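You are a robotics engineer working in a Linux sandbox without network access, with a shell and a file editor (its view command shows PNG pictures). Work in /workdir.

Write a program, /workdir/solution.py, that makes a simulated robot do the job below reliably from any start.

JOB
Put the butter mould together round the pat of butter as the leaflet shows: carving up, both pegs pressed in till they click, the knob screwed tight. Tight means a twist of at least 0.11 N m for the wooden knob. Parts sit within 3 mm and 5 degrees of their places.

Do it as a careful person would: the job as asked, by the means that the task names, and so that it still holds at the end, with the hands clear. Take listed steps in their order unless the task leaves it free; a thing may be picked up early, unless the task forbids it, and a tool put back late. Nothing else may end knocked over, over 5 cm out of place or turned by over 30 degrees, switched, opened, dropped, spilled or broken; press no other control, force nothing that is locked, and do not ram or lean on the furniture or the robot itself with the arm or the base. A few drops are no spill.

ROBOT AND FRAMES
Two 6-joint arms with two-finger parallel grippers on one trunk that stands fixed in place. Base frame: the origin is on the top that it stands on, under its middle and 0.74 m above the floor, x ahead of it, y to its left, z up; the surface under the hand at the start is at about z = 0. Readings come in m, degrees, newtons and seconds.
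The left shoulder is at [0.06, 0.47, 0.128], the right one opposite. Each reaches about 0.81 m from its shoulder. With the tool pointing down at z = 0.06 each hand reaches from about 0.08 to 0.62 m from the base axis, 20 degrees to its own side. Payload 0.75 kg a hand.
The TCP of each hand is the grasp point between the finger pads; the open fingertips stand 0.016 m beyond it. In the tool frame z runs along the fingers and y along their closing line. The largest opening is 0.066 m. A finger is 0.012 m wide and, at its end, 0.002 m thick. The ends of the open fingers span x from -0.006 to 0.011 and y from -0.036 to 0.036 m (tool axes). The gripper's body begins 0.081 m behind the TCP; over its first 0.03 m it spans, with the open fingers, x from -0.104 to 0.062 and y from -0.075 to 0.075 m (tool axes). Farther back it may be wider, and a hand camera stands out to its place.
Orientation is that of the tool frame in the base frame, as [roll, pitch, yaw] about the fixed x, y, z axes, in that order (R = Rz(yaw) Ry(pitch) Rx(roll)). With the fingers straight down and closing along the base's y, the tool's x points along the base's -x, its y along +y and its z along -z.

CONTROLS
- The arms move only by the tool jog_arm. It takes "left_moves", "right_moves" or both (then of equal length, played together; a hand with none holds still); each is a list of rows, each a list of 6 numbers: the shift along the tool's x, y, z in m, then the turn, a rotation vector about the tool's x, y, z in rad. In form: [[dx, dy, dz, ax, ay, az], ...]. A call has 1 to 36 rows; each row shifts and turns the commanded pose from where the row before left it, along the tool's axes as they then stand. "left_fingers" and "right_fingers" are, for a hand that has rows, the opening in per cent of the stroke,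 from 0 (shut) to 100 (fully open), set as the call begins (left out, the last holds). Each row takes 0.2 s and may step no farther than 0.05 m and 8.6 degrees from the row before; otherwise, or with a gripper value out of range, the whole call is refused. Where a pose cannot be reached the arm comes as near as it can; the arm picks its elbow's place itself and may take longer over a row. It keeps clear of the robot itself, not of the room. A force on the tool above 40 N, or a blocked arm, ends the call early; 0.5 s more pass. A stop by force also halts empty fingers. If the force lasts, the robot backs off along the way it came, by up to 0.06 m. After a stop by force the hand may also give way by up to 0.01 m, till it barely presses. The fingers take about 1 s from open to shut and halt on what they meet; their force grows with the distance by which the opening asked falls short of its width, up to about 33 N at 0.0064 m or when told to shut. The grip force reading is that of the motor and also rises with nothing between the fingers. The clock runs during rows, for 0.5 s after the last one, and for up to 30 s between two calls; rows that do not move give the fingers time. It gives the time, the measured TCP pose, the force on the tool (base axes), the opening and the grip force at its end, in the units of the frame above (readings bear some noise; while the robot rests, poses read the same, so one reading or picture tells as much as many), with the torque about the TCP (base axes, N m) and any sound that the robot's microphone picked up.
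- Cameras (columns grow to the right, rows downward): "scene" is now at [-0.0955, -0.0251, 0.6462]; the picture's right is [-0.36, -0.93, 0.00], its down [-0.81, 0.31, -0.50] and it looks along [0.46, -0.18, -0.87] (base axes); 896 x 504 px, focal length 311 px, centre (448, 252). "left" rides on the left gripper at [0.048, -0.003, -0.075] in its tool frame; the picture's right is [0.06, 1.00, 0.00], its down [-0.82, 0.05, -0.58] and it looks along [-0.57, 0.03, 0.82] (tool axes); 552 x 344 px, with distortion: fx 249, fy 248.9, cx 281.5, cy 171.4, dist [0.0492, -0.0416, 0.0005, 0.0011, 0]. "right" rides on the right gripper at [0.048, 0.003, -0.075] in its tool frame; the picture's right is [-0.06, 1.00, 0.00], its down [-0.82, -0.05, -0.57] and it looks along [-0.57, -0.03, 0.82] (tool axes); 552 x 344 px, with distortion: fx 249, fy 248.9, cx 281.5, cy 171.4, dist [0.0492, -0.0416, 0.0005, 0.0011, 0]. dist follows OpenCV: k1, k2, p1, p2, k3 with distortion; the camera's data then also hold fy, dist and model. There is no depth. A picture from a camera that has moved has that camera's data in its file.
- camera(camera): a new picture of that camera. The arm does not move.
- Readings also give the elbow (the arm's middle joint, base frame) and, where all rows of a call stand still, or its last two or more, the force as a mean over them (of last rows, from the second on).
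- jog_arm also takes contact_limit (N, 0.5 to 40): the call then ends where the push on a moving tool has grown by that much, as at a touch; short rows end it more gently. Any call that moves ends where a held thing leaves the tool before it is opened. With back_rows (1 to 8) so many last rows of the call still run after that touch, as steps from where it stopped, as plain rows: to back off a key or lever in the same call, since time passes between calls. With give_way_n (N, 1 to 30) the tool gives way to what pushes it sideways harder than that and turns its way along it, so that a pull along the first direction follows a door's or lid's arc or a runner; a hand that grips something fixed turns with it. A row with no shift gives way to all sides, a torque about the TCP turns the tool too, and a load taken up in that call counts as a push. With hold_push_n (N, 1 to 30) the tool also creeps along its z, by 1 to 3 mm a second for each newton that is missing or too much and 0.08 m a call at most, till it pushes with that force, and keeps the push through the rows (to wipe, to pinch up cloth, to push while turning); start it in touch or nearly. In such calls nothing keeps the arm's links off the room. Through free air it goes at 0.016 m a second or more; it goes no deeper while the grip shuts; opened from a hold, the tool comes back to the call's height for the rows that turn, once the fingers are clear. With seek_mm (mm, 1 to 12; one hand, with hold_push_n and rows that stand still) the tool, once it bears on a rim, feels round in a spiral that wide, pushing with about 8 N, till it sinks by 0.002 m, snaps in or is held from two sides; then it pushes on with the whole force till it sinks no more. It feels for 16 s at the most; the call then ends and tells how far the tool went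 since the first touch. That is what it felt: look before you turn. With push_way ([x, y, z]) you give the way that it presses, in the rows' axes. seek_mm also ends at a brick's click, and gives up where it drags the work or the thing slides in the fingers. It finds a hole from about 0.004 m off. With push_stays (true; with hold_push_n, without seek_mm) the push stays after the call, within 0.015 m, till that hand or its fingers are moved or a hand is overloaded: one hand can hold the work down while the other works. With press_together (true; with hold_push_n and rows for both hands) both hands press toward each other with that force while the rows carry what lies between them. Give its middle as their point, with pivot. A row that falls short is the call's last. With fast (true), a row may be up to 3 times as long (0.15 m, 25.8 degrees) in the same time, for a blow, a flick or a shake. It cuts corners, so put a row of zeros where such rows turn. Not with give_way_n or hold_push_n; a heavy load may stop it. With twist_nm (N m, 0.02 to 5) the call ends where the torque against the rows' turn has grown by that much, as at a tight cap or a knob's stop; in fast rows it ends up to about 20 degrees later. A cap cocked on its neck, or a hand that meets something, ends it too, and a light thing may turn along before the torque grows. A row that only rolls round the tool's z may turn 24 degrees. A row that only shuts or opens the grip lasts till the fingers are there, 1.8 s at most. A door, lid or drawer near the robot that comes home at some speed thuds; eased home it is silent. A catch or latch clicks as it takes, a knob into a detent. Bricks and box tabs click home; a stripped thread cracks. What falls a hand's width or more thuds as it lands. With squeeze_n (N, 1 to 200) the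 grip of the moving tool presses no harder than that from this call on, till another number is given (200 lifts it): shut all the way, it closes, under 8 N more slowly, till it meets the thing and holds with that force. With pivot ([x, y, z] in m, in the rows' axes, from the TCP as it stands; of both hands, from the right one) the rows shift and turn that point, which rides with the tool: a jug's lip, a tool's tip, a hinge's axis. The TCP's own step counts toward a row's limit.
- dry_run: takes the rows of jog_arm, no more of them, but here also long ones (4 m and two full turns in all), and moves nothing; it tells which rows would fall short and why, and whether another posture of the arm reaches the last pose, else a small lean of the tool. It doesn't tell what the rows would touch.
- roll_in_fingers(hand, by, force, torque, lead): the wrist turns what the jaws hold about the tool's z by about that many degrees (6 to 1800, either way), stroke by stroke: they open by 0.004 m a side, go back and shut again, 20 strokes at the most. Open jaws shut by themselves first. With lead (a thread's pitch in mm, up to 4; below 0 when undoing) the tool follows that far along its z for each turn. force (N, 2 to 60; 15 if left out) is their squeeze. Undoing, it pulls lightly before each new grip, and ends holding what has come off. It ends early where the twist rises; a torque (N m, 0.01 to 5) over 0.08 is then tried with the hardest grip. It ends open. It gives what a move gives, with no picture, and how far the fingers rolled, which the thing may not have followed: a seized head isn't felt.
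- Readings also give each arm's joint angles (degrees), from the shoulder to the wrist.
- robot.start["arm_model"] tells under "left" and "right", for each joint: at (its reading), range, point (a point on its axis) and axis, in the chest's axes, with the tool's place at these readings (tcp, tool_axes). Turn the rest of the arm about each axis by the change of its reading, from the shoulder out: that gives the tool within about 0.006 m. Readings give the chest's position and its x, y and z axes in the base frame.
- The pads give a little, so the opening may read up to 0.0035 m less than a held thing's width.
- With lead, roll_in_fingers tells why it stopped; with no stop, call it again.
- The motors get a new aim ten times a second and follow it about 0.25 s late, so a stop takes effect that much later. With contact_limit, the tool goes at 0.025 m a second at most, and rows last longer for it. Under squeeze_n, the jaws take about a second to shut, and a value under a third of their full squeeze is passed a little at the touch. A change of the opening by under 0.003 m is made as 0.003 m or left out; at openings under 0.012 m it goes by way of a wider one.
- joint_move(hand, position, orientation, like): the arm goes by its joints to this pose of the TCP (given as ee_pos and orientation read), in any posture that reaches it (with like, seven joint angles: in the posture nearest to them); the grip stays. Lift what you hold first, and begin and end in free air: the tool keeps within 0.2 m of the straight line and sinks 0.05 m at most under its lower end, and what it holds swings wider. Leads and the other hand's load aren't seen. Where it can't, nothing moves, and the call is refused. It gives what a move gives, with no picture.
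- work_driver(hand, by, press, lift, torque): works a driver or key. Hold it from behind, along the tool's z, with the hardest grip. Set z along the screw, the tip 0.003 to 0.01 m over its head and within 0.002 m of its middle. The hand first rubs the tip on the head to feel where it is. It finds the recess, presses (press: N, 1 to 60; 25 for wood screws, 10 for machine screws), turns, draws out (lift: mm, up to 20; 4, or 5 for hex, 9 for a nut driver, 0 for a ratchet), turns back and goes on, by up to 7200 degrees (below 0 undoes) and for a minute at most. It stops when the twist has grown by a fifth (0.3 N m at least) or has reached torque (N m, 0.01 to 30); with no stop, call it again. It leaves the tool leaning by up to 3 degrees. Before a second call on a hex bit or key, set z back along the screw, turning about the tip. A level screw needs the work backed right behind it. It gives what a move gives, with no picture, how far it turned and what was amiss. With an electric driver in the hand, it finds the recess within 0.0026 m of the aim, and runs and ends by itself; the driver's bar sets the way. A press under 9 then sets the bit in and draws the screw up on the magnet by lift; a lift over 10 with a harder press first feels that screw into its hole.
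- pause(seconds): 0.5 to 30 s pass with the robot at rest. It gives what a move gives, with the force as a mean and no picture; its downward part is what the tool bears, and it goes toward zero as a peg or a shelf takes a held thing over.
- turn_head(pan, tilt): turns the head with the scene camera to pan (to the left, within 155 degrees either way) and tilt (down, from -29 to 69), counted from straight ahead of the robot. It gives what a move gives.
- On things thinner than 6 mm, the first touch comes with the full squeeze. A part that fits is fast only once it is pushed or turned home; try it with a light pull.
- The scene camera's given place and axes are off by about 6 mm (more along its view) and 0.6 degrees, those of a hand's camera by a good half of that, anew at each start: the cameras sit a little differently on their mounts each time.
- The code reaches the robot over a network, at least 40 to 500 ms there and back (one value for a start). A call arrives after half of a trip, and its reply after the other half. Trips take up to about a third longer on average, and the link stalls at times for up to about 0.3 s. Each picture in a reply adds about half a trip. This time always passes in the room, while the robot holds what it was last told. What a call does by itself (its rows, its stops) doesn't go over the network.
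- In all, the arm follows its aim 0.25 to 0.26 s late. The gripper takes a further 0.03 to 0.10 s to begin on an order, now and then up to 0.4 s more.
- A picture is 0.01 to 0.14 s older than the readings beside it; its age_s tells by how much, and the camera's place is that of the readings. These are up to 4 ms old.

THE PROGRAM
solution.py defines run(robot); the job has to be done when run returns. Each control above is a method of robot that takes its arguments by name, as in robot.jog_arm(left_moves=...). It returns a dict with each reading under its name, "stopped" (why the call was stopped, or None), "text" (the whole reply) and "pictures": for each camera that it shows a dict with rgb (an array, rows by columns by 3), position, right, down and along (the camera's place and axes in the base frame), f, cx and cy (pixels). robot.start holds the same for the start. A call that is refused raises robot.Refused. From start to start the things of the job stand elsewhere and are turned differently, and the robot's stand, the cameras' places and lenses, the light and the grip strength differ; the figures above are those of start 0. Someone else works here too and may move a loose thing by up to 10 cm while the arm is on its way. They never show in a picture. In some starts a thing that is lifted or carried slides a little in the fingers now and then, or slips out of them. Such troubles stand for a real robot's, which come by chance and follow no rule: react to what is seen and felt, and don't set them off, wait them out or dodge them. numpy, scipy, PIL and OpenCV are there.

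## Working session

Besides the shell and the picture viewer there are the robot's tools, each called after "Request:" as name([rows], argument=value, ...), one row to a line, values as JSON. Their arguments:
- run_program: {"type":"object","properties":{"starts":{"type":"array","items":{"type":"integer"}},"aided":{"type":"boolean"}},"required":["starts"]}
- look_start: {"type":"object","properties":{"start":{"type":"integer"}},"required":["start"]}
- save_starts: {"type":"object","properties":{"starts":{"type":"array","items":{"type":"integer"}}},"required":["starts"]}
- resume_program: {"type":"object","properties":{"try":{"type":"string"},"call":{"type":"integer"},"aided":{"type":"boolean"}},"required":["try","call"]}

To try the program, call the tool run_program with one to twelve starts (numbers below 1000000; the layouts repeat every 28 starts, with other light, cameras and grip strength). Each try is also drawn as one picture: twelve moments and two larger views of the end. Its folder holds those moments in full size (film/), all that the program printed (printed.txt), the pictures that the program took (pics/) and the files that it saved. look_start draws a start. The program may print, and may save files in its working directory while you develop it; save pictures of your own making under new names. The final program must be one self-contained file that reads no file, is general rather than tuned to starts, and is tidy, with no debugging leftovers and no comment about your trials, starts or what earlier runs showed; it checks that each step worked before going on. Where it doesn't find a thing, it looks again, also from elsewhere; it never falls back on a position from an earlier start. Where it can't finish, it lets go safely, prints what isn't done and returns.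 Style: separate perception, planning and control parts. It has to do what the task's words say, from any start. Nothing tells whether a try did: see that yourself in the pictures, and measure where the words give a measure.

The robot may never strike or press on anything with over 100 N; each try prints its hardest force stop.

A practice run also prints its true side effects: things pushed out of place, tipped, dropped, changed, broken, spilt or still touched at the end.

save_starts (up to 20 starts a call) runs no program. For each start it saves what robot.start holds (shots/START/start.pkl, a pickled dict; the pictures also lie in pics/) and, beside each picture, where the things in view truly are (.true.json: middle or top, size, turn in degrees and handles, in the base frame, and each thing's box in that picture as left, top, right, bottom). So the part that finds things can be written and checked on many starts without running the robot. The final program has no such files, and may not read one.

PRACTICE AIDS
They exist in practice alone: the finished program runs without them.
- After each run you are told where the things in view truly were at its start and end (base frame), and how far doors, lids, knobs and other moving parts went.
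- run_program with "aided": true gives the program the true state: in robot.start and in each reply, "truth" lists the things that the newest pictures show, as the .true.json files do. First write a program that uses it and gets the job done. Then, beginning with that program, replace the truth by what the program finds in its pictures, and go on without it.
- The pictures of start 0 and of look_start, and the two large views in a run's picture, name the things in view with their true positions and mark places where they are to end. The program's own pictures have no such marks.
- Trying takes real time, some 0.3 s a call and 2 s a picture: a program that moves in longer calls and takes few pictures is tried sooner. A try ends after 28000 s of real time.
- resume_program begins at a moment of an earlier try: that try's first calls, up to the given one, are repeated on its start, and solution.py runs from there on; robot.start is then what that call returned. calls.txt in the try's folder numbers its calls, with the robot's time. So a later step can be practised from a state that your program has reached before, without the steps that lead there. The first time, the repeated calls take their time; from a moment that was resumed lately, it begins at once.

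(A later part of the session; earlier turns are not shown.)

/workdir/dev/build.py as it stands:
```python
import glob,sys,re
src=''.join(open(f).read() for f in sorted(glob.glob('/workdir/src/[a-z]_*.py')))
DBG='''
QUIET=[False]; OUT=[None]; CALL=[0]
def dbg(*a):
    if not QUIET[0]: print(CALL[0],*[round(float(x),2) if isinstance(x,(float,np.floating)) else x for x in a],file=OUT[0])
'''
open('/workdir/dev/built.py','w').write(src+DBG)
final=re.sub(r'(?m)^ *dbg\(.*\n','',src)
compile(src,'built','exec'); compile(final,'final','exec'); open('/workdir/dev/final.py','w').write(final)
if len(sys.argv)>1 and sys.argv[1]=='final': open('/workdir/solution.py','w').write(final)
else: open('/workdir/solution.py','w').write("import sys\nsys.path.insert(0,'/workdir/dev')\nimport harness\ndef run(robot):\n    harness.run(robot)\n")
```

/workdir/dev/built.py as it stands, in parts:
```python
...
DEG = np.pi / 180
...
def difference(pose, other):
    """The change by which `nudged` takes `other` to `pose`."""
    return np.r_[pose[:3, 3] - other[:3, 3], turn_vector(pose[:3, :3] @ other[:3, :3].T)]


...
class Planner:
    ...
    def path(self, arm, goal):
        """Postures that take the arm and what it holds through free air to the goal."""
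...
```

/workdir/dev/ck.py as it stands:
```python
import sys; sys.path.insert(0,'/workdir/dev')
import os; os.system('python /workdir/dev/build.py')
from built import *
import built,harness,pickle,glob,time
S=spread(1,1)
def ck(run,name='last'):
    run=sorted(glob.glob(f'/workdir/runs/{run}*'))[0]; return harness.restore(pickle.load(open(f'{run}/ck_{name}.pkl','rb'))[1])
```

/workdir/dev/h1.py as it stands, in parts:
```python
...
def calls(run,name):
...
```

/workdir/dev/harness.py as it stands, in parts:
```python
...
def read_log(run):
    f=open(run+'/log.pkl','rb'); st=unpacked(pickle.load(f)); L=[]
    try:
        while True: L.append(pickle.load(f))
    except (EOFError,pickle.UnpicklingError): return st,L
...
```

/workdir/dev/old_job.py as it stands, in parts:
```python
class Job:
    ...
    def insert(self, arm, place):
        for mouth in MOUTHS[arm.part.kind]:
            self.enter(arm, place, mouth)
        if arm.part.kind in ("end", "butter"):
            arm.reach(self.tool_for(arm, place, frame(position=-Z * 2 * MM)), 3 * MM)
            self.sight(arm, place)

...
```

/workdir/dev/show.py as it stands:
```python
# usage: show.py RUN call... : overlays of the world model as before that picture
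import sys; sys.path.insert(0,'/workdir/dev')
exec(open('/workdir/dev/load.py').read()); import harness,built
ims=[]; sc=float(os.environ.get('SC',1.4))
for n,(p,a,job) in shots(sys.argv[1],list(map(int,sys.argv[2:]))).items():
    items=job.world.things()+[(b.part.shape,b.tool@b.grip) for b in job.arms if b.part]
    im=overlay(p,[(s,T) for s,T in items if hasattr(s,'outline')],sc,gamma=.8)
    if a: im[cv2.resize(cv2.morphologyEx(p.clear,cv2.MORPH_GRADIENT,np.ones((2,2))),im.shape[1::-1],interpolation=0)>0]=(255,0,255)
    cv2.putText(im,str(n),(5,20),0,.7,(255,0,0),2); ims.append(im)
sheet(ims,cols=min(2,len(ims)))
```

```bash
cd /workdir; grep -A1 -E "^[0-9]{2}:" /tmp/mem.log | grep Mem | awk '{print $3}' | sort -n | tail -1; sed -n 100,108p /tmp/mem.log; for r in 048_start28 048_start32 048_start39 048_start31; do echo == $r; grep -E "SEATED|MISHAP|EVENT|ROUTE|\[ck last|mount" runs/$r/dbg.txt | cut -c1-170; done
```

```text
899
18088  0.3 /process_api --firecracker-init --addr 0.0.0.0:2024 --max-ws-buffer-size 32768 
22:28:29
Mem:            3984         855        2813          13         541        3129
  RSS %CPU COMMAND
== 048_start28
6 mount 0.98 [-1.26  1.63 -0.68  0.17  0.19  0.04]
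17 mount 0.95 [-4.33 -0.34  2.42  0.21  0.24 -0.21]
34 ROUTE block 1.99 left -0.98 False
65 SEATED block [ 0.44  0.52 -0.07  0.06 -0.01 -0.01] [0.45 0.53 0.11]
69 ROUTE butter 0.89 left -0.94 False
96 SEATED butter [-0.61 -0.05  0.04  0.08 -0.07  0.28] [0.74 0.27 0.14]
100 ROUTE side 0.92 right -1.00 False
140 SEATED side [ 0.08  0.09 -0.15  0.12 -0.03  0.09] [0.09 0.22 0.2 ]
144 ROUTE side 1.47 right -1.00 False
174 SEATED side [-0.51 -0.67 -0.16 -0.12 -0.02 -0.02] [0.52 0.69 0.21]
178 ROUTE end 1.09 right -1.00 False
212 SEATED end [-0.32 -0.71 -1.5  -0.58  0.13 -0.12] [0.39 0.72 1.86]
216 ROUTE end 1.23 right -1.00 False
248 SEATED end [ 0.18  0.01 -0.45 -0.05  1.59  0.01] [0.19 0.01 0.59]
252 ROUTE yoke 1.87 right -1.00 False
287 MISHAP the mould is not to be seen where it should be
291 ROUTE yoke 3.94 right -1.00 False
338 MISHAP the yoke does not sit in its place
346 ROUTE yoke 1.94 right -1.00 False
378 MISHAP the mould is not to be seen where it should be
382 ROUTE yoke 1.73 right -0.98 False
386 MISHAP the mould is not to be seen where it should be
386 [ck last call 386 t=865 real 657 robot 509 cpu 127]
== 048_start32
6 mount 0.96 [ 0.93  1.39 -6.89  0.36  0.02 -0.14]
17 mount 0.94 [-3.98  1.79  3.48  0.1  -0.09 -0.34]
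34 ROUTE block 2.02 left -0.98 False
65 SEATED block [ 0.2   0.51 -0.1   0.14  0.04 -0.05] [0.22 0.55 0.2 ]
69 ROUTE butter 1.03 left -0.94 False
97 SEATED butter [-1.38  0.97 -0.18  0.06 -0.14  0.22] [1.48 1.14 0.32]
101 ROUTE side 0.83 right -1.00 False
132 SEATED side [-0.37  0.6  -0.19  0.09  0.02 -0.04] [0.38 0.66 0.23]
136 ROUTE side 1.24 right -1.00 False
170 SEATED side [-0.39 -0.62 -0.5   0.48  0.13 -0.04] [0.39 0.69 0.76]
174 ROUTE end 1.03 right -1.00 False
205 SEATED end [-0.26  0.14 -0.21  0.26  0.28  0.13] [0.34 0.15 0.38]
209 ROUTE end 1.16 right -1.00 False
251 SEATED end [ 0.01 -0.53  0.2  -0.29  0.91  0.1 ] [0.07 0.54 0.43]
255 ROUTE yoke 1.81 right -1.00 False
300 SEATED yoke [ 0.16  0.49 -0.26  0.08  0.53 -0.08] [0.24 0.5  0.41]
304 ROUTE yoke 2.37 right -0.98 False
326 MISHAP something is in the way of the right arm
330 ROUTE yoke 1.72 right -0.99 False
338 MISHAP something is in the way of the right arm
342 ROUTE yoke 1.74 right -0.99 False
350 MISHAP something is in the way of the right arm
354 ROUTE yoke 1.74 right -0.99 False
362 MISHAP something is in the way of the right arm
362 [ck last call 362 t=838 real 588 robot 443 cpu 122]
== 048_start39
6 mount 0.9 [-3.67  0.47 -2.18  0.44  0.06 -0.05]
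19 mount 0.94 [-1.31 -2.18 -1.94  0.01  0.2  -0.11]
36 ROUTE block 1.73 left -0.98 False
67 SEATED block [ 0.48  0.36 -0.05  0.02  0.   -0.03] [0.49 0.38 0.06]
71 ROUTE butter 0.51 left -0.98 False
75 MISHAP the butter is not where it was
81 ROUTE butter 0.47 left -0.98 False
110 SEATED butter [ 0.31  0.89  0.13  0.3  -0.02 -0.41] [0.5  1.22 0.28]
114 ROUTE side 0.92 right -1.00 False
144 SEATED side [-0.44  0.54 -0.24  0.04 -0.15  0.15] [0.45 0.78 0.49]
148 ROUTE side 1.14 right -1.00 False
189 SEATED side [-0.46 -0.67 -0.84  0.14 -0.03  0.09] [0.47 0.81 0.91]
194 ROUTE end 1.23 right -1.00 False
234 SEATED end [ 0.22 -0.89 -0.55  0.31 -0.03  0.17] [0.32 0.9  0.73]
238 ROUTE end 1.3 right -1.00 False
270 SEATED end [-0.5  -0.89 -0.74 -0.21  0.86  0.05] [0.53 0.9  0.93]
274 ROUTE yoke 1.89 right -1.00 False
316 SEATED yoke [-0.41 -0.37  0.22 -0.17  1.18  0.09] [0.5  0.38 0.54]
320 ROUTE yoke 20.8 right 0.00 left -0.98 False
377 SEATED yoke [ 0.39 -0.03  0.3  -0.25 -1.38 -0.09] [0.47 0.04 0.72]
381 ROUTE peg 0.37 right -1.00 False
422 EVENT jog_arm None snap
425 SEATED peg [-0.64  0.16  0.61  0.25 -0.03 -0.04] [0.65 0.16 0.65]
429 ROUTE peg 0.52 right -0.98 False
478 EVENT jog_arm None snap
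481 SEATED peg [-1.05  0.88  0.37 -0.47 -0.06 -0.15] [1.07 0.9  0.44]
485 ROUTE plate 5.49 left -1.00 False
515 SEATED plate [-0.52 -0.72  1.78  0.19 -0.07  0.06] [0.55 0.77 1.94]
520 ROUTE knob 8.8 left -1.00 True
543 ROUTE knob 0.34 right -1.00 False
604 EVENT jog_arm stopped in row 4 (right hand): the torque grew by the amount asked; the commanded pose is now the measured one None
618 EVENT jog_arm stopped in row 25 (right hand): the held thing left the tool; the commanded pose is now the measured one None
629 EVENT jog_arm stopped in row 1 (right hand): the held thing left the tool; the commanded pose is now the measured one None
637 MISHAP the knob is not on its stud
650 ROUTE knob 2.4 right -1.00 False
653 MISHAP the knob is not where it was
663 ROUTE knob 2.53 right -1.00 False
666 MISHAP the knob is not where it was
676 MISHAP the knob is nowhere to be seen
676 [ck last call 676 t=1354 real 1042 robot 828 cpu 191]
== 048_start31
6 mount 0.92 [-0.42  1.95  3.52  0.18 -0.04  0.05]
19 mount 0.95 [-2.03 -0.6   2.17  0.24 -0.01 -0.41]
36 ROUTE block 1.7 left -1.00 False
68 SEATED block [-0.36  0.32  0.02  0.11 -0.07 -0.19] [0.46 0.48 0.13]
72 ROUTE butter 0.37 left -1.00 False
101 SEATED butter [-0.6  -0.34  0.13  0.25  0.11 -0.35] [0.76 0.62 0.33]
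105 ROUTE side 0.96 right -1.00 False
136 SEATED side [-0.62  1.2  -0.48 -0.21 -0.17  0.07] [0.63 1.31 0.77]
140 ROUTE side 2.32 right -0.94 False
171 SEATED side [-0.03 -0.76 -0.53  0.37 -0.08  0.19] [0.05 1.06 0.69]
175 ROUTE end 1.28 right -1.00 False
210 SEATED end [ 0.32  0.63 -0.32  0.27 -0.14  0.03] [0.34 0.63 0.49]
215 ROUTE end 3.66 right -0.94 False
286 MISHAP the end finds no way in
290 ROUTE end 3.98 right -0.94 False
310 SEATED end [ 0.26  0.81  0.13 -0.08  0.39 -0.17] [0.37 0.82 0.21]
314 ROUTE yoke 1.82 right -1.00 False
357 SEATED yoke [-0.57  0.33  0.    0.09 -0.07 -0.06] [0.63 0.33 0.09]
361 ROUTE yoke 10.22 right -1.00 True
383 ROUTE yoke 1.82 left -1.00 False
427 SEATED yoke [-0.1  -0.5   0.03  0.32 -0.07  0.2 ] [0.28 0.53 0.34]
431 ROUTE peg 0.77 left -0.94 False
471 EVENT jog_arm None snap
474 SEATED peg [-0.13 -0.67  0.85  0.66 -0.38 -0.04] [0.13 0.68 0.99]
478 ROUTE peg 1.1 right -0.94 False
483 MISHAP something is in the way of the right arm
489 ROUTE peg 1.17 right -0.94 False
494 MISHAP something is in the way of the right arm
500 ROUTE peg 1.23 left -0.87 False
544 EVENT jog_arm None snap
547 SEATED peg [ 0.86  1.64  0.84 -1.22 -0.24  0.36] [0.93 1.7  1.07]
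551 ROUTE plate 7.76 left -1.00 False
595 SEATED plate [ 0.68  0.43  2.95  0.32 -0.4   0.08] [0.72 0.5  3.45]
599 ROUTE knob 0.15 left -1.00 False
661 EVENT jog_arm stopped in row 3 (left hand): the torque grew by the amount asked; the commanded pose is now the measured one None
679 SEATED knob [-0.17  0.11 -0.73 -0.28  0.05  0.04] [0.18 0.12 0.82]
685 [ck last call 685 t=1426 real 1035 robot 836 cpu 177]
```

```bash
cd /workdir && awk '$1>=178 && $1<=290' runs/048_start28/dbg.txt | grep -v -E "fuse|watch|confirm|spot| grip | held " | cut -c1-120
```

```text
178 ROUTE end 1.09 right -1.00 False
183 settle [-0.92  0.87 -0.58 -0.04  0.08  0.12]
185 settle [ 0.02  1.04 -0.65 -0.03  0.01  0.05]
186 settle [-1.43 -0.42  0.64 -0.13  0.11  0.07]
187 settle [ 0.1   0.86 -0.06 -0.14  0.21  0.07]
188 shut 7.0 miss [ 0.86 -0.1   0.06  0.2   0.14 -0.07]
194 fits 0.78/712 0.95/43 0.82/725 0.89/189
194 base [-1.17 -0.71  0.53  0.15  0.62  0.01]
194 stands [16.16  1.75 76.47 -2.65 17.92 -2.03]
197 fits 0.73/653 0.77/65 0.82/685 0.93/199
197 base [ 0.35 -0.2   0.38 -0.07 -0.11 -0.03]
197 stands [16.22 -3.88 68.34  4.71 17.64  0.97]
198 settle [ 1.46  0.01 -1.11 -0.07 -0.13 -0.2 ]
199 settle [ 0.34 -0.45 -1.21 -0.27  0.04  0.29]
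200 settle [ 0.26  0.33  0.13  0.12 -0.01 -0.07]
201 read sunk 4.49
203 fits 0.56/569 0.90/62 0.65/715 0.91/206
203 base [-1.78 -0.05  2.4   0.71 -1.64  0.36]
203 stands [15.09 -2.08 57.1   0.86 14.39  0.3 ]
203 sunk 4.48 of 5.0
204 read sunk 13.23
206 fits 0.55/393 0.94/62 0.66/595 0.91/158
206 base [-0.81  0.29 -1.35 -0.42 -0.51 -0.01]
206 stands [ 1.46 -0.35 48.54  0.74  0.11  0.22]
206 sunk 13.91 of 14.0
212 fits 0.78/421 0.95/86 0.81/665 0.76/86
212 base [ 2.56 -0.51 -0.74 -0.13  1.84 -0.41]
212 SEATED end [-0.32 -0.71 -1.5  -0.58  0.13 -0.12] [0.39 0.72 1.86]
212 [ck s5 call 212 t=500 real 361 robot 266 cpu 76]
216 ROUTE end 1.23 right -1.00 False
221 settle [-0.1   0.72  0.32  0.13 -0.16 -0.11]
223 settle [ 0.41  2.13  1.59  0.26 -0.16 -0.19]
224 settle [ 0.99  0.32  0.84 -0.04 -0.19 -0.2 ]
225 settle [-0.55 -0.15 -0.71  0.15  0.08  0.4 ]
226 shut 7.0 miss [-0.15  0.57  0.69  0.08 -0.16 -0.39]
232 fits 0.75/563 0.85/65 0.77/985 0.88/172
232 base [-0.82 -0.11 -0.64  0.11  0.37  0.19]
232 stands [14.08 -2.56 79.41  4.09 17.82  0.31]
235 fits 0.75/468 0.83/65 0.76/950 0.86/183
235 base [ 0.21 -0.03 -0.06  0.02 -0.05 -0.05]
235 stands [15.79 -2.32 67.94  3.84 17.81  1.17]
236 settle [-1.12 -0.74 -0.98 -0.06  0.    0.2 ]
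237 read sunk 3.67
239 fits 0.62/400 0.69/105 0.64/943 0.88/194
239 base [-3.61 -0.07  0.3   0.04 -0.09  0.12]
239 stands [15.92 -6.5  59.35  3.14 15.1   0.55]
239 sunk 3.37 of 5.0
240 read sunk 14.02
242 fits 0.77/489 0.90/67 0.75/941 0.84/168
242 base [ 3.41 -0.31 -0.25 -0.08 -0.12 -0.02]
242 stands [-0.01 -0.05 47.53  0.12 -0.43  0.06]
242 sunk 14.51 of 14.0
248 fits 0.77/399 0.98/107 0.77/913 0.77/128
248 base [ 0.21  0.21  0.27  0.05 -0.11  0.11]
248 SEATED end [ 0.18  0.01 -0.45 -0.05  1.59  0.01] [0.19 0.01 0.59]
248 [ck s6 call 248 t=579 real 415 robot 310 cpu 86]
252 ROUTE yoke 1.87 right -1.00 False
257 settle [-2.11 -0.95 -0.24 -0.25  0.29  0.12]
258 settle [-0.56 -0.29  0.27 -0.05  0.06  0.11]
260 settle [-1.18 -0.47  0.1   0.05  0.22  0.08]
261 settle [-0.19 -0.22  0.27  0.03 -0.05  0.05]
262 shut 15.0 miss [ 0.06 -0.25 -0.3   0.06 -0.   -0.05]
268 fits 0.77/363 0.78/87 0.78/745 0.81/130
268 base [ 0.45  0.13 -0.16 -0.03  0.08 -0.29]
268 stands [-0.82 -4.27 44.55  2.85  0.24  0.31]
271 fits 0.84/243 0.76/87 0.78/714 0.79/159
271 base [-0.3   0.22  0.44  0.1   0.12  0.1 ]
271 stands [-0.21 -3.55 34.68  3.04  0.37 -0.02]
272 settle [ 0.99  0.04 -0.69  0.04 -0.27  0.02]
273 read sunk 4.45
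275 fits 0.83/196 0.70/87 0.77/651 0.80/183
275 base [-0.13  0.25 -0.34 -0.04 -0.08  0.14]
275 stands [ 0.61 -0.49 25.21  2.6   0.27 -0.07]
275 sunk 4.7 of 5.0
276 read sunk 9.64
278 fits 0.76/190 0.75/86 0.68/626 0.83/167
278 base [ 0.88 -0.4   0.17 -0.06 -0.48  0.04]
278 stands [ 0.29  0.4  17.7  -1.57 -0.39 -0.16]
278 sunk 9.11 of 12.0
281 fits 0.55/280 0.73/88 0.55/616 0.83/167
281 base [ 2.62  0.1   0.54 -0.1   1.12 -0.8 ]
281 stands [ -3.     1.4   17.46  -2.73 -10.15  -0.62]
282 settle [ 0.65  1.77 -3.55  0.23 -0.16  0.77]
283 settle [ 0.3   1.49 -2.17  0.02 -0.05  0.6 ]
284 settle [-0.34  0.48 -0.88  0.03 -0.23  0.2 ]
285 read sunk -2.66
287 fits 0.42/273 0.62/83 0.47/603 0.92/140
287 MISHAP the mould is not to be seen where it should be
```

```bash
cd /workdir && SC=1.3 python dev/show.py 048_start28 248 275 278 281 287 286
```

```text
(no output)
```

View /tmp/a.png

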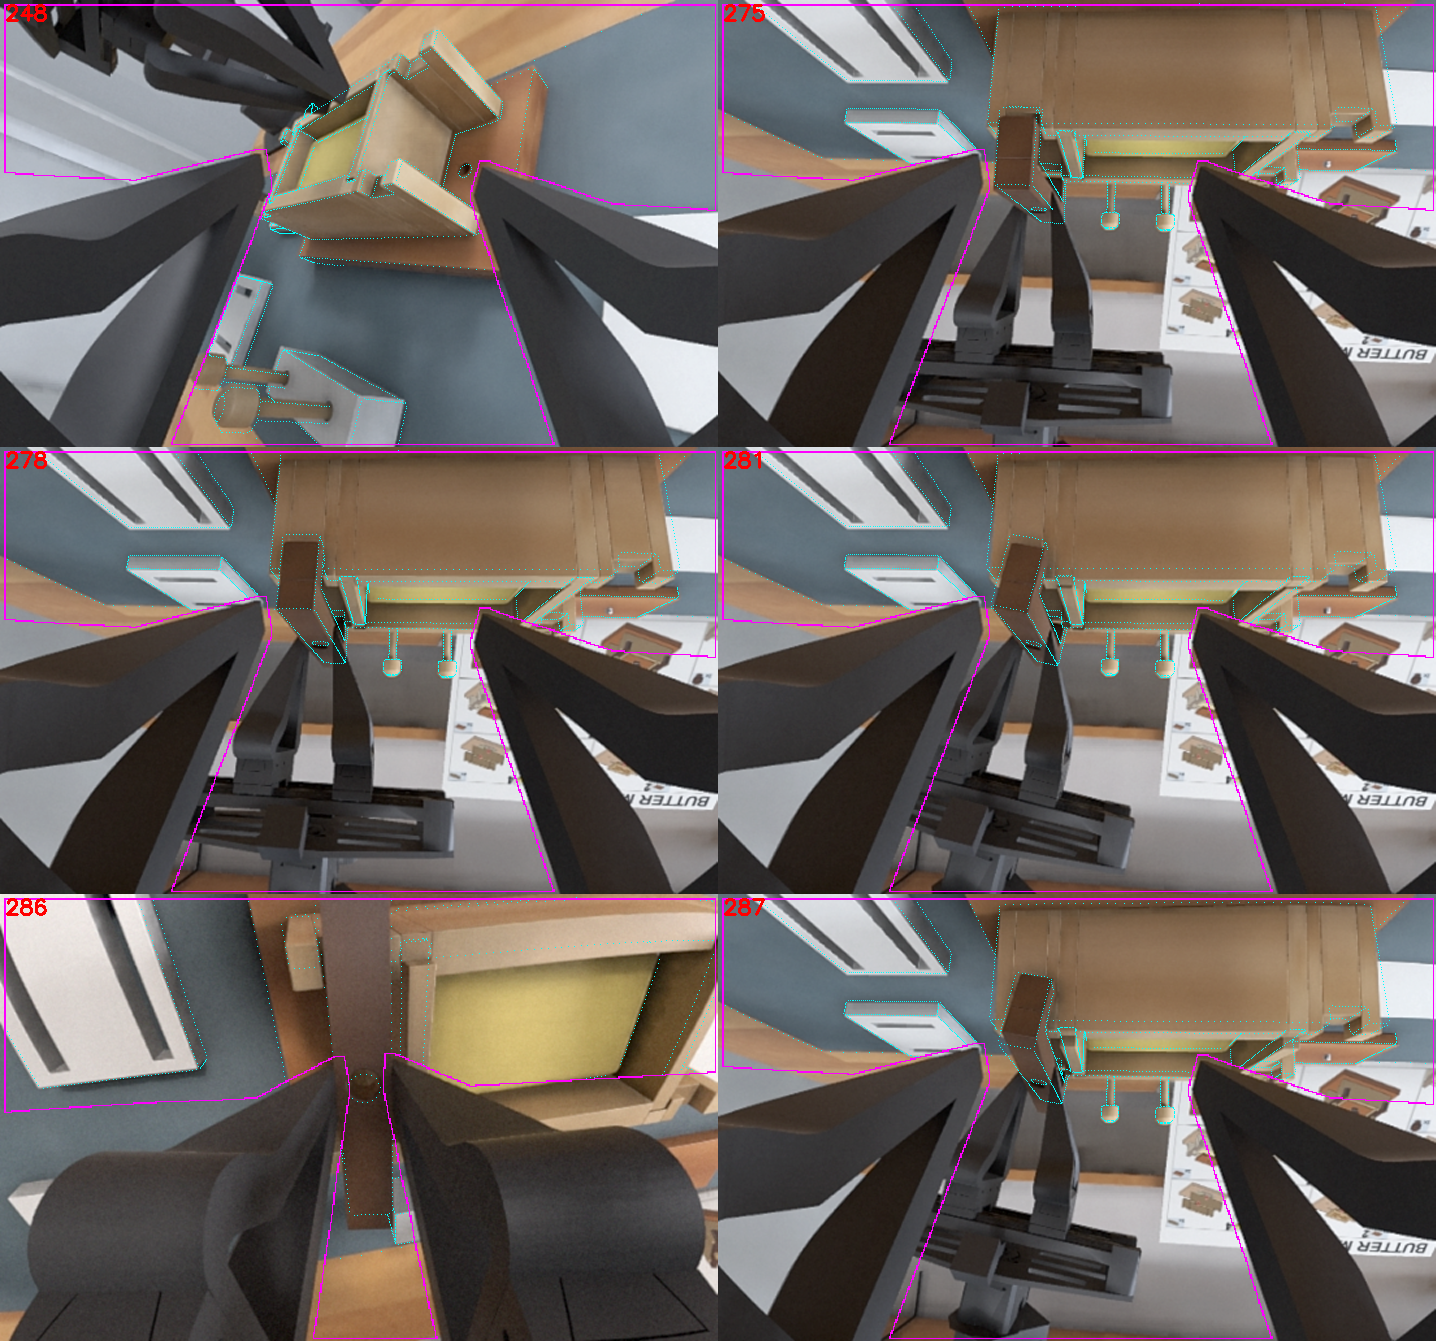

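```bash
cd /workdir && awk '$1>=304 && $1<=340' runs/048_start32/dbg.txt | grep -v -E "fuse|watch|confirm" | cut -c1-120; echo; awk '$1>=478 && $1<=505' runs/048_start31/dbg.txt | grep -v -E "fuse|watch|confirm" | cut -c1-120;  SC=1.3 python dev/show.py 048_start32 321 322 324 325 336 337
```

```text
304 ROUTE yoke 2.37 right -0.98 False
306 spot yoke 0.87 147 [ 3.61 -0.39  0.67  0.06 -0.56 -0.16]
308 spot yoke 0.81 111 [-0.01 -0.21 -0.27 -0.28  0.07  0.24]
309 settle [-1.35 -2.38  0.49  0.03  0.04  0.12]
310 settle [-1.11 -1.42  0.58  0.01  0.03  0.12]
311 settle [-0.6  -1.14  0.78  0.01  0.03  0.12]
312 spot yoke 0.59 113 [-0.02 -0.45  0.89  0.38  0.19 -0.02]
313 settle [-1.24 -0.35 -0.46 -0.04 -0.04 -0.23]
314 settle [-1.04 -0.26 -0.25 -0.03 -0.03  0.17]
315 settle [-0.02  0.12  0.23 -0.04 -0.14 -0.05]
316 shut 14.7 miss [ 0.01 -0.12 -0.23  0.05  0.13  0.05]
318 held 0.53 88 [ 0.45 -0.01  0.41  0.12  0.   -0.04]
322 fits 0.81/362 0.89/89 0.68/908 0.80/178
322 base [-1.52  0.38 -0.28  0.39  0.17  0.09]
322 grip [ 1.14 -0.04  0.03  0.59 -0.36 -0.14]
322 stands [ 4.44  1.67 46.25  3.3  -1.4   0.08]
325 fits 0.82/318 0.88/89 0.70/829 0.78/193
325 base [ 0.25  0.06 -0.01 -0.11 -0.02  0.06]
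325 grip [ 0.   -0.01  0.08 -0.05 -0.11 -0.02]
325 stands [ 4.36  0.54 37.82  2.83 -0.22  0.16]
326 settle [-4.94  4.97 -3.41  0.38 -0.07 -0.15]
326 MISHAP something is in the way of the right arm
330 ROUTE yoke 1.72 right -0.99 False
334 fits 0.82/369 0.87/89 0.67/926 0.78/172
334 base [-0.24 -0.15 -0.04  0.08  0.03 -0.02]
334 grip [-0.03 -0.03  0.05 -0.07  0.1   0.03]
334 stands [ 4.27  0.12 46.88  2.78 -0.46 -0.02]
337 fits 0.82/318 0.87/89 0.71/834 0.79/191
337 base [ 0.1   0.08 -0.18 -0.07 -0.02  0.  ]
337 grip [ 0.1   0.01 -0.09  0.03 -0.06 -0.03]
337 stands [ 5.47  2.01 37.35  2.85 -0.53  0.01]
338 settle [-5.24  5.62 -3.43  0.63 -0.21  0.1 ]
338 MISHAP something is in the way of the right arm

478 ROUTE peg 1.1 right -0.94 False
480 spot peg 0.81 96 [ 0.22  1.93 -1.6  -0.05 -0.16  0.  ]
482 spot peg 0.8 99 [-0.33 -0.26  0.38 -0.54  0.15 -0.02]
483 settle [ 2.41  1.4  -8.44 -0.3   0.19  0.17]
483 MISHAP something is in the way of the right arm
489 ROUTE peg 1.17 right -0.94 False
491 spot peg 0.82 94 [ 1.14  1.1  -1.38 -0.01  0.1  -0.02]
493 spot peg 0.78 98 [-0.98 -0.94  1.6  -0.39  0.13 -0.01]
494 settle [ 2.91  2.46 -8.52 -0.12  0.13  0.26]
494 MISHAP something is in the way of the right arm
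500 ROUTE peg 1.23 left -0.87 False
502 spot peg 0.81 96 [ 0.06 -4.02  0.08  1.3  -0.11 -0.07]
504 spot peg 0.87 104 [-1.25  1.07  0.99  0.08  0.26  0.01]
505 settle [-0.67 -1.17 -0.32 -0.19 -0.05  0.  ]
```

View /tmp/a.png

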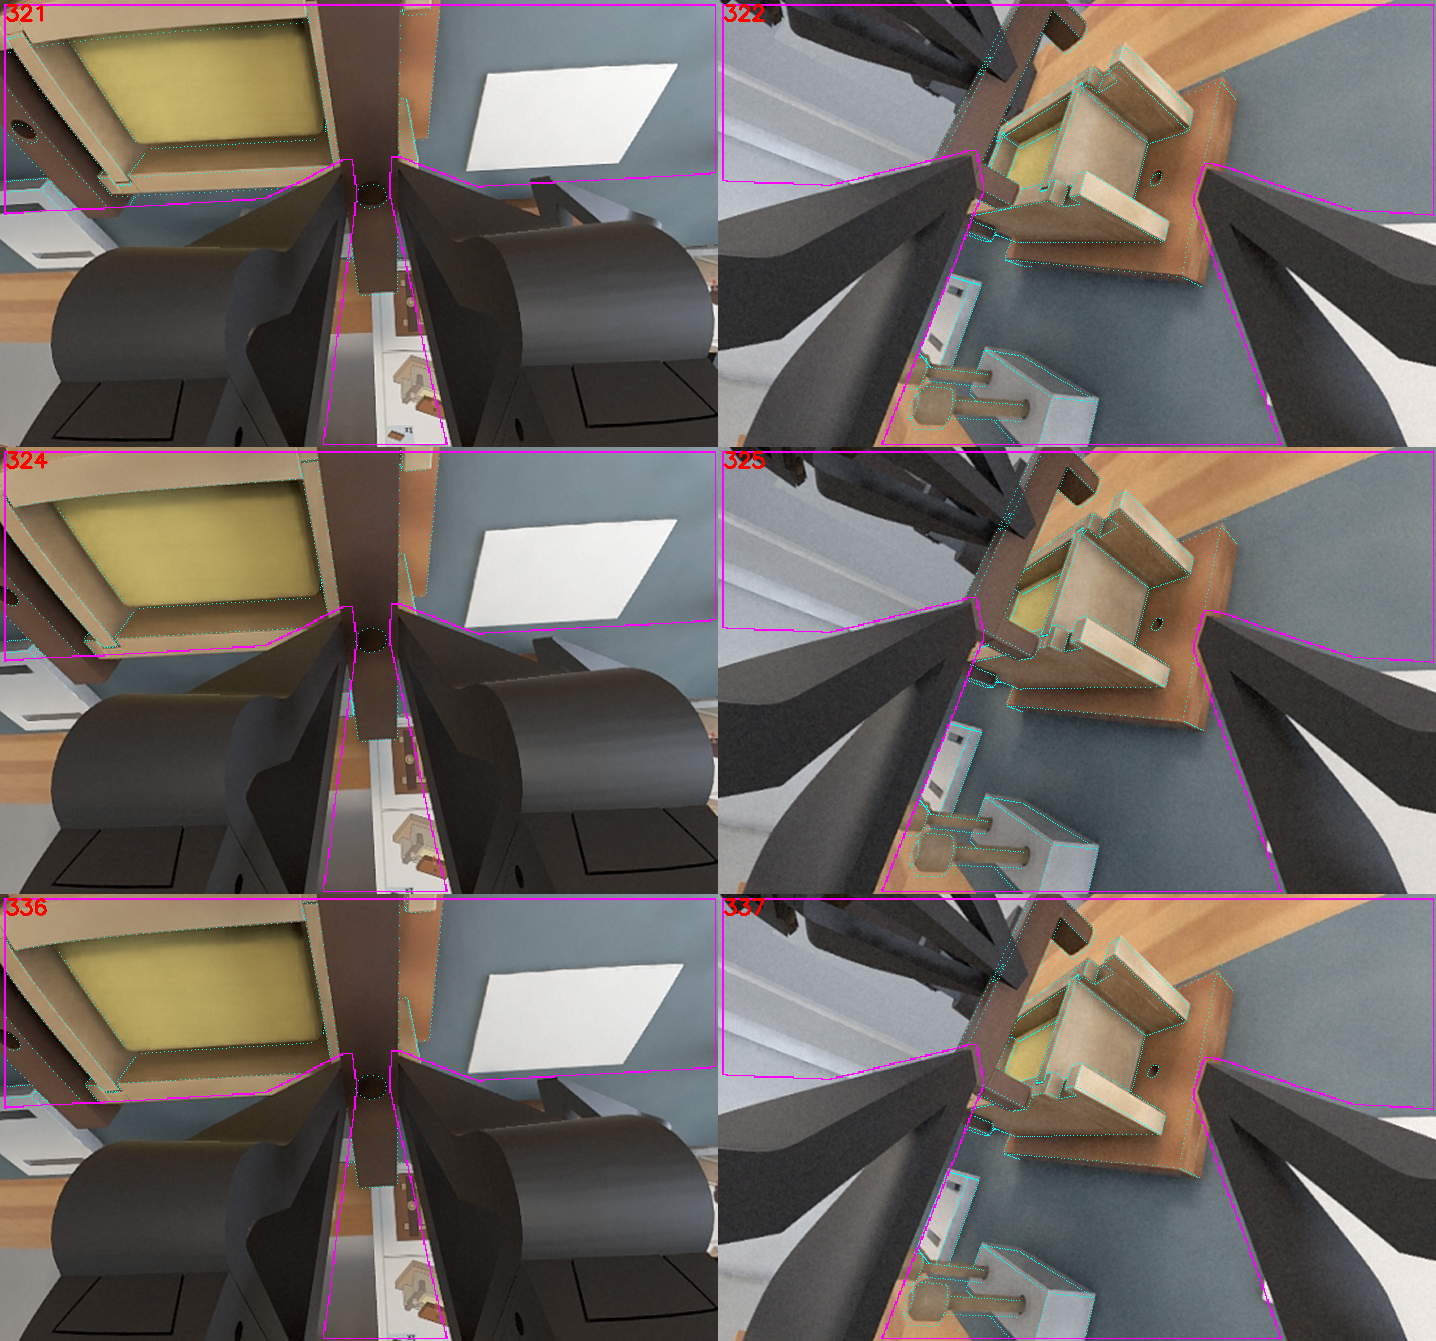

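```bash
cd /workdir && cat > dev/calls.py <<'E'
# usage: calls.py RUN first last : per call, force / joints / command lead
import sys; sys.path.insert(0,'/workdir/dev')
import harness,glob,numpy as np
st,L=harness.read_log(sorted(glob.glob(f'/workdir/runs/{sys.argv[1]}*'))[0])
for n,name,kw,r,snap in L:
    if int(sys.argv[2])<=n<=int(sys.argv[3]) and name!='camera':
        for h in ('left','right'):
            if h+'_moves' in kw or kw.get('hand')==h:
                print(n,h,len(kw.get(h+'_moves',[])),'pos',np.array(r[h+'_ee_pos'])*1e3,'F',r[h+'_wrist_force'],'M',r[h+'_moment'],'q',np.delete(r[h+'_joint angles'],[2]).round(0),'open',r[h+'_opening'])
E
python dev/calls.py 048_start32 319 338; python dev/calls.py 048_start31 479 495
```

```text
319 right 22 pos [310.1  17.3 150.6] F [4.0, 11.2, 3.2] M [-0.19, 0.16, -0.07] q [ 66.  35.  53. -10.  84.  67.] open 0.0147
320 left 18 pos [394.7  90.5 137.5] F [-1.2, -1.0, 0.1] M [0.13, -0.11, 0.12] q [ 27.  50.  62.  73. 107.  10.] open 0.0655
323 right 7 pos [308.9  16.9 142.4] F [1.2, 1.4, -0.8] M [-0.01, -0.07, 0.05] q [66. 34. 57. -9. 81. 67.] open 0.0147
326 right 4 pos [309.2  16.2 141.1] F [2.1, 5.2, 1.4] M [-0.12, 0.16, -0.03] q [ 66.  34.  57. -10.  81.  67.] open 0.0147
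328 left 10 pos [418.3 114.2 147.4] F [6.1, -2.6, 0.0] M [-0.13, 0.14, -0.08] q [ 24.  52.  55.  73. 112.  13.] open 0.0655
330 right 8 pos [313.3  12.1 158.3] F [-2.4, -3.7, -3.6] M [0.27, -0.09, 0.02] q [ 66.  34.  54. -10.  84.  66.] open 0.0147
331 right 4 pos [308.4  17.2 151.5] F [3.2, 7.8, 0.3] M [-0.18, 0.06, -0.02] q [ 66.  35.  54. -10.  83.  67.] open 0.0147
332 left 6 pos [393.8  91.3 134.8] F [-1.9, 0.9, -1.9] M [0.13, -0.11, 0.04] q [ 27.  50.  62.  73. 107.  10.] open 0.0655
335 right 7 pos [310.6  16.  141.8] F [-1.5, -2.7, -3.6] M [0.31, -0.04, 0.04] q [ 66.  34.  56. -10.  82.  67.] open 0.0147
338 right 4 pos [309.5  15.7 140.9] F [1.6, 3.0, -0.6] M [-0.19, 0.04, -0.03] q [ 66.  34.  56. -10.  82.  67.] open 0.0147
479 right 19 pos [430.5 -60.1 210.7] F [5.1, 6.2, 2.3] M [-0.16, 0.18, 0.02] q [ 47.  26.  59.   4.  75. -16.] open 0.0315
481 right 8 pos [451.1 -17.1 151.6] F [5.1, 6.3, 1.8] M [-0.13, 0.16, 0.03] q [ 48.  37.  51.   3.  71. -14.] open 0.0315
483 right 8 pos [456.6 -10.6 130.2] F [7.6, 7.5, 2.1] M [-0.09, 0.17, 0.01] q [ 48.  40.  50.   3.  70. -14.] open 0.0315
486 right 9 pos [446.1 -21.7 168.8] F [7.8, 9.9, 3.6] M [-0.11, 0.16, 0.01] q [ 48.  35.  51.   2.  73. -14.] open 0.0315
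487 right 21 pos [ 296.7 -472.4  267.3] F [3.2, -0.8, 1.1] M [0.03, 0.08, 0.02] q [  0. -23. 105.  -1.  97.  -2.] open 0.0315
490 right 19 pos [429.6 -59.5 208.9] F [1.2, 1.4, -0.3] M [-0.1, 0.15, 0.04] q [ 47.  26.  59.   3.  75. -16.] open 0.0315
492 right 8 pos [451.9 -15.9 150.7] F [5.1, 7.3, 2.7] M [-0.23, 0.08, 0.02] q [ 48.  38.  50.   3.  72. -14.] open 0.0315
494 right 9 pos [455.9 -11.7 130.5] F [-7.8, -8.9, -3.7] M [0.2, -0.12, -0.01] q [ 48.  40.  49.   2.  71. -14.] open 0.0315
```

```bash
cd /workdir && cat dev/h3.py | head -50; cat > /tmp/t.py <<'E'
exec(open('/workdir/dev/ck.py').read())
for run in ('048_start32','048_start31','048_start39'):
    print(run)
    for n in ['cal']+[f's{k}' for k in range(1,13)]+['last']:
        try: j=ck(run,n)
        except Exception: continue
        print(n,*[np.round(a.trim/DEG,2) for a in j.arms],np.round(difference(j.arms[1].bias,np.eye(4))/S,2))
E
python /tmp/t.py
```

```text
import sys; sys.path.insert(0,'/workdir/dev')
exec(open('/workdir/dev/h1.py').read().split("if __name__")[0])
X0=np.array([Arm.SAG[0],Arm.SAG[1],Arm.DRAG[0],Arm.DRAG[1]]).T/DEG
run=sorted(_g.glob(f'/workdir/runs/{sys.argv[1]}*'))[0]; name=sys.argv[2]
C=calls(run,name); K=Kinematics([.06,.47 if name=='left' else -.47,.128]); R=np.array([sim(C,j,X0[j]) for j in range(6)]).T
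for c,r in zip(C,R): print(c[0],len(c[2]),'q',(c[3]/DEG).round(),'res',r,'tool',difference(K.forward(c[3]),K.forward(c[3]-r*DEG))/S,round(c[4],3))
048_start32
cal [0. 0. 0. 0. 0. 0.] [0. 0. 0. 0. 0. 0.] [ 0.14 -0.18 -0.35  0.03 -0.04 -0.01]
s1 [-0.07 -0.09 -0.1  -0.    0.09 -0.12] [0. 0. 0. 0. 0. 0.] [ 0.31 -0.45 -0.4   0.02 -0.01  0.  ]
s2 [-0.06 -0.34 -0.08  0.05 -0.05 -0.03] [0. 0. 0. 0. 0. 0.] [ 0.18 -0.57 -0.53  0.05 -0.02  0.02]
s3 [-0.06 -0.34 -0.08  0.05 -0.05 -0.03] [ 0.04 -0.21  0.2   0.06  0.02  0.  ] [ 0.57  0.02 -0.25 -0.03 -0.03  0.03]
s4 [-0.06 -0.34 -0.08  0.05 -0.05 -0.03] [ 0.06 -0.6   0.39  0.08 -0.15  0.13] [ 0.27 -0.02 -0.2  -0.01 -0.05  0.06]
s5 [-0.06 -0.34 -0.08  0.05 -0.05 -0.03] [ 0.04 -0.45  0.39  0.08 -0.07  0.18] [ 0.39 -0.85 -0.21  0.    0.03  0.08]
s6 [-0.06 -0.34 -0.08  0.05 -0.05 -0.03] [-0.03 -0.33  0.42  0.01 -0.21  0.15] [ 0.47 -0.94 -0.18  0.    0.07  0.06]
s7 [-0.06 -0.34 -0.08  0.05 -0.05 -0.03] [-0.02 -0.52  0.83  0.18 -0.26  0.3 ] [ 0.48 -0.94 -0.1   0.03  0.03  0.09]
last [-0.06 -0.34 -0.08  0.05 -0.05 -0.03] [-0.66 -1.09  1.14  0.13  0.14 -0.38] [ 0.33 -0.89 -0.36  0.01  0.05  0.08]
048_start31
cal [0. 0. 0. 0. 0. 0.] [0. 0. 0. 0. 0. 0.] [-0.05 -0.44 -0.01  0.03 -0.01  0.09]
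s1 [ 0.06 -0.09 -0.08  0.06 -0.01  0.17] [0. 0. 0. 0. 0. 0.] [-0.18 -0.62 -0.07  0.02 -0.01  0.09]
s2 [ 0.04 -0.37 -0.    0.02 -0.21  0.17] [0. 0. 0. 0. 0. 0.] [-0.38 -0.51 -0.26 -0.01 -0.01  0.12]
s3 [ 0.04 -0.37 -0.    0.02 -0.21  0.17] [-0.06 -0.2   0.01  0.1   0.13 -0.11] [-0.42 -0.86 -0.19  0.01 -0.04  0.14]
s4 [ 0.04 -0.37 -0.    0.02 -0.21  0.17] [-0.11 -0.22 -0.19  0.06  0.22 -0.23] [-0.13 -0.86 -0.19  0.04 -0.02  0.12]
s5 [ 0.04 -0.37 -0.    0.02 -0.21  0.17] [-0.05 -0.34  0.24  0.11  0.12 -0.07] [-0.56 -0.14 -0.19  0.01 -0.04  0.12]
s6 [ 0.04 -0.37 -0.    0.02 -0.21  0.17] [-0.02  0.07 -0.67  0.25  0.77 -0.13] [ 0.44 -0.47  0.01  0.03 -0.02  0.13]
s7 [ 0.04 -0.37 -0.    0.02 -0.21  0.17] [ 0.13 -0.4  -0.37  0.1   0.76  0.12] [-0.65 -0.16 -0.01  0.03 -0.04  0.15]
s8 [-0.02 -0.12  0.01 -0.06 -0.16  0.06] [ 0.39 -1.03 -0.18 -0.21  1.23  0.54] [ 0.21  0.17 -0.17  0.    0.04  0.07]
s9 [ 0.12  0.13  0.07 -0.15 -0.26  0.22] [ 0.39 -1.03 -0.18 -0.21  1.23  0.54] [ 0.64 -0.18 -0.34  0.03  0.09  0.03]
s10 [ 0.04  0.02  0.2  -0.1  -0.42  0.03] [ 0.39 -1.03 -0.18 -0.21  1.23  0.54] [-0.14 -0.48 -0.15  0.1  -0.03  0.05]
s11 [ 0.24 -0.16  0.21 -0.16 -0.46  0.17] [ 0.39 -1.03 -0.18 -0.21  1.23  0.54] [-0.08 -0.47 -0.35  0.05 -0.05  0.06]
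s12 [ 0.23 -0.05  0.47 -0.13 -0.47  0.24] [ 0.39 -1.03 -0.18 -0.21  1.23  0.54] [-0.19 -0.15 -0.57 -0.01 -0.04  0.  ]
last [ 0.23 -0.05  0.47 -0.13 -0.47  0.24] [ 0.39 -1.03 -0.18 -0.21  1.23  0.54] [-0.19 -0.15 -0.57 -0.01 -0.04  0.  ]
048_start39
cal [0. 0. 0. 0. 0. 0.] [0. 0. 0. 0. 0. 0.] [-0.13 -0.63  0.09 -0.02 -0.05  0.07]
s1 [ 0.03 -0.05  0.2  -0.07 -0.11  0.02] [0. 0. 0. 0. 0. 0.] [-0.1  -0.88  0.26 -0.01  0.01  0.09]
s2 [ 0.02 -0.07  0.12  0.03 -0.16  0.14] [0. 0. 0. 0. 0. 0.] [-0.12 -0.88  0.27 -0.06  0.01  0.11]
s3 [ 0.02 -0.07  0.12  0.03 -0.16  0.14] [-0.02 -0.08  0.12  0.06 -0.03 -0.08] [-0.26 -1.19  0.01 -0.02 -0.11  0.05]
s4 [ 0.02 -0.07  0.12  0.03 -0.16  0.14] [ 0.01 -0.53  0.5   0.17 -0.35 -0.1 ] [-0.28 -0.99 -0.33  0.   -0.07  0.03]
s5 [ 0.02 -0.07  0.12  0.03 -0.16  0.14] [ 0.02 -0.38  0.6   0.06 -0.48  0.06] [-0.89 -0.21  0.02 -0.06  0.01  0.04]
s6 [ 0.02 -0.07  0.12  0.03 -0.16  0.14] [ 0.07 -0.44  0.76  0.03 -0.46  0.17] [-0.88 -0.1   0.1  -0.05  0.02  0.05]
s7 [ 0.02 -0.07  0.12  0.03 -0.16  0.14] [-0.05 -0.49  0.56  0.15 -0.39  0.16] [-0.93 -0.15 -0.03 -0.04  0.01  0.03]
s8 [ 0.16  0.06 -0.07 -0.09  0.    0.26] [ 0.11 -0.35  0.44  0.33 -0.28  0.21] [ 0.1  -0.11 -0.24  0.01 -0.03 -0.03]
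s9 [ 0.16  0.06 -0.07 -0.09  0.    0.26] [-0.05 -0.54  0.81  0.19 -0.44  0.25] [-0.6  -0.81 -0.24 -0.03 -0.11  0.06]
s10 [ 0.16  0.06 -0.07 -0.09  0.    0.26] [-0.01 -0.48  0.61  0.24 -0.4   0.16] [-0.5  -1.07 -0.12 -0.02 -0.09  0.06]
s11 [ 0.16  0.06 -0.07 -0.09  0.    0.26] [-0.01 -0.48  0.61  0.24 -0.4   0.16] [-0.72 -0.78 -0.02 -0.03 -0.07  0.06]
last [ 0.1  -0.18  0.28  0.16  0.09  0.04] [-0.07 -0.21  0.67  0.29 -0.63  0.24] [ 0.02 -0.17 -0.02  0.05 -0.01  0.05]
```

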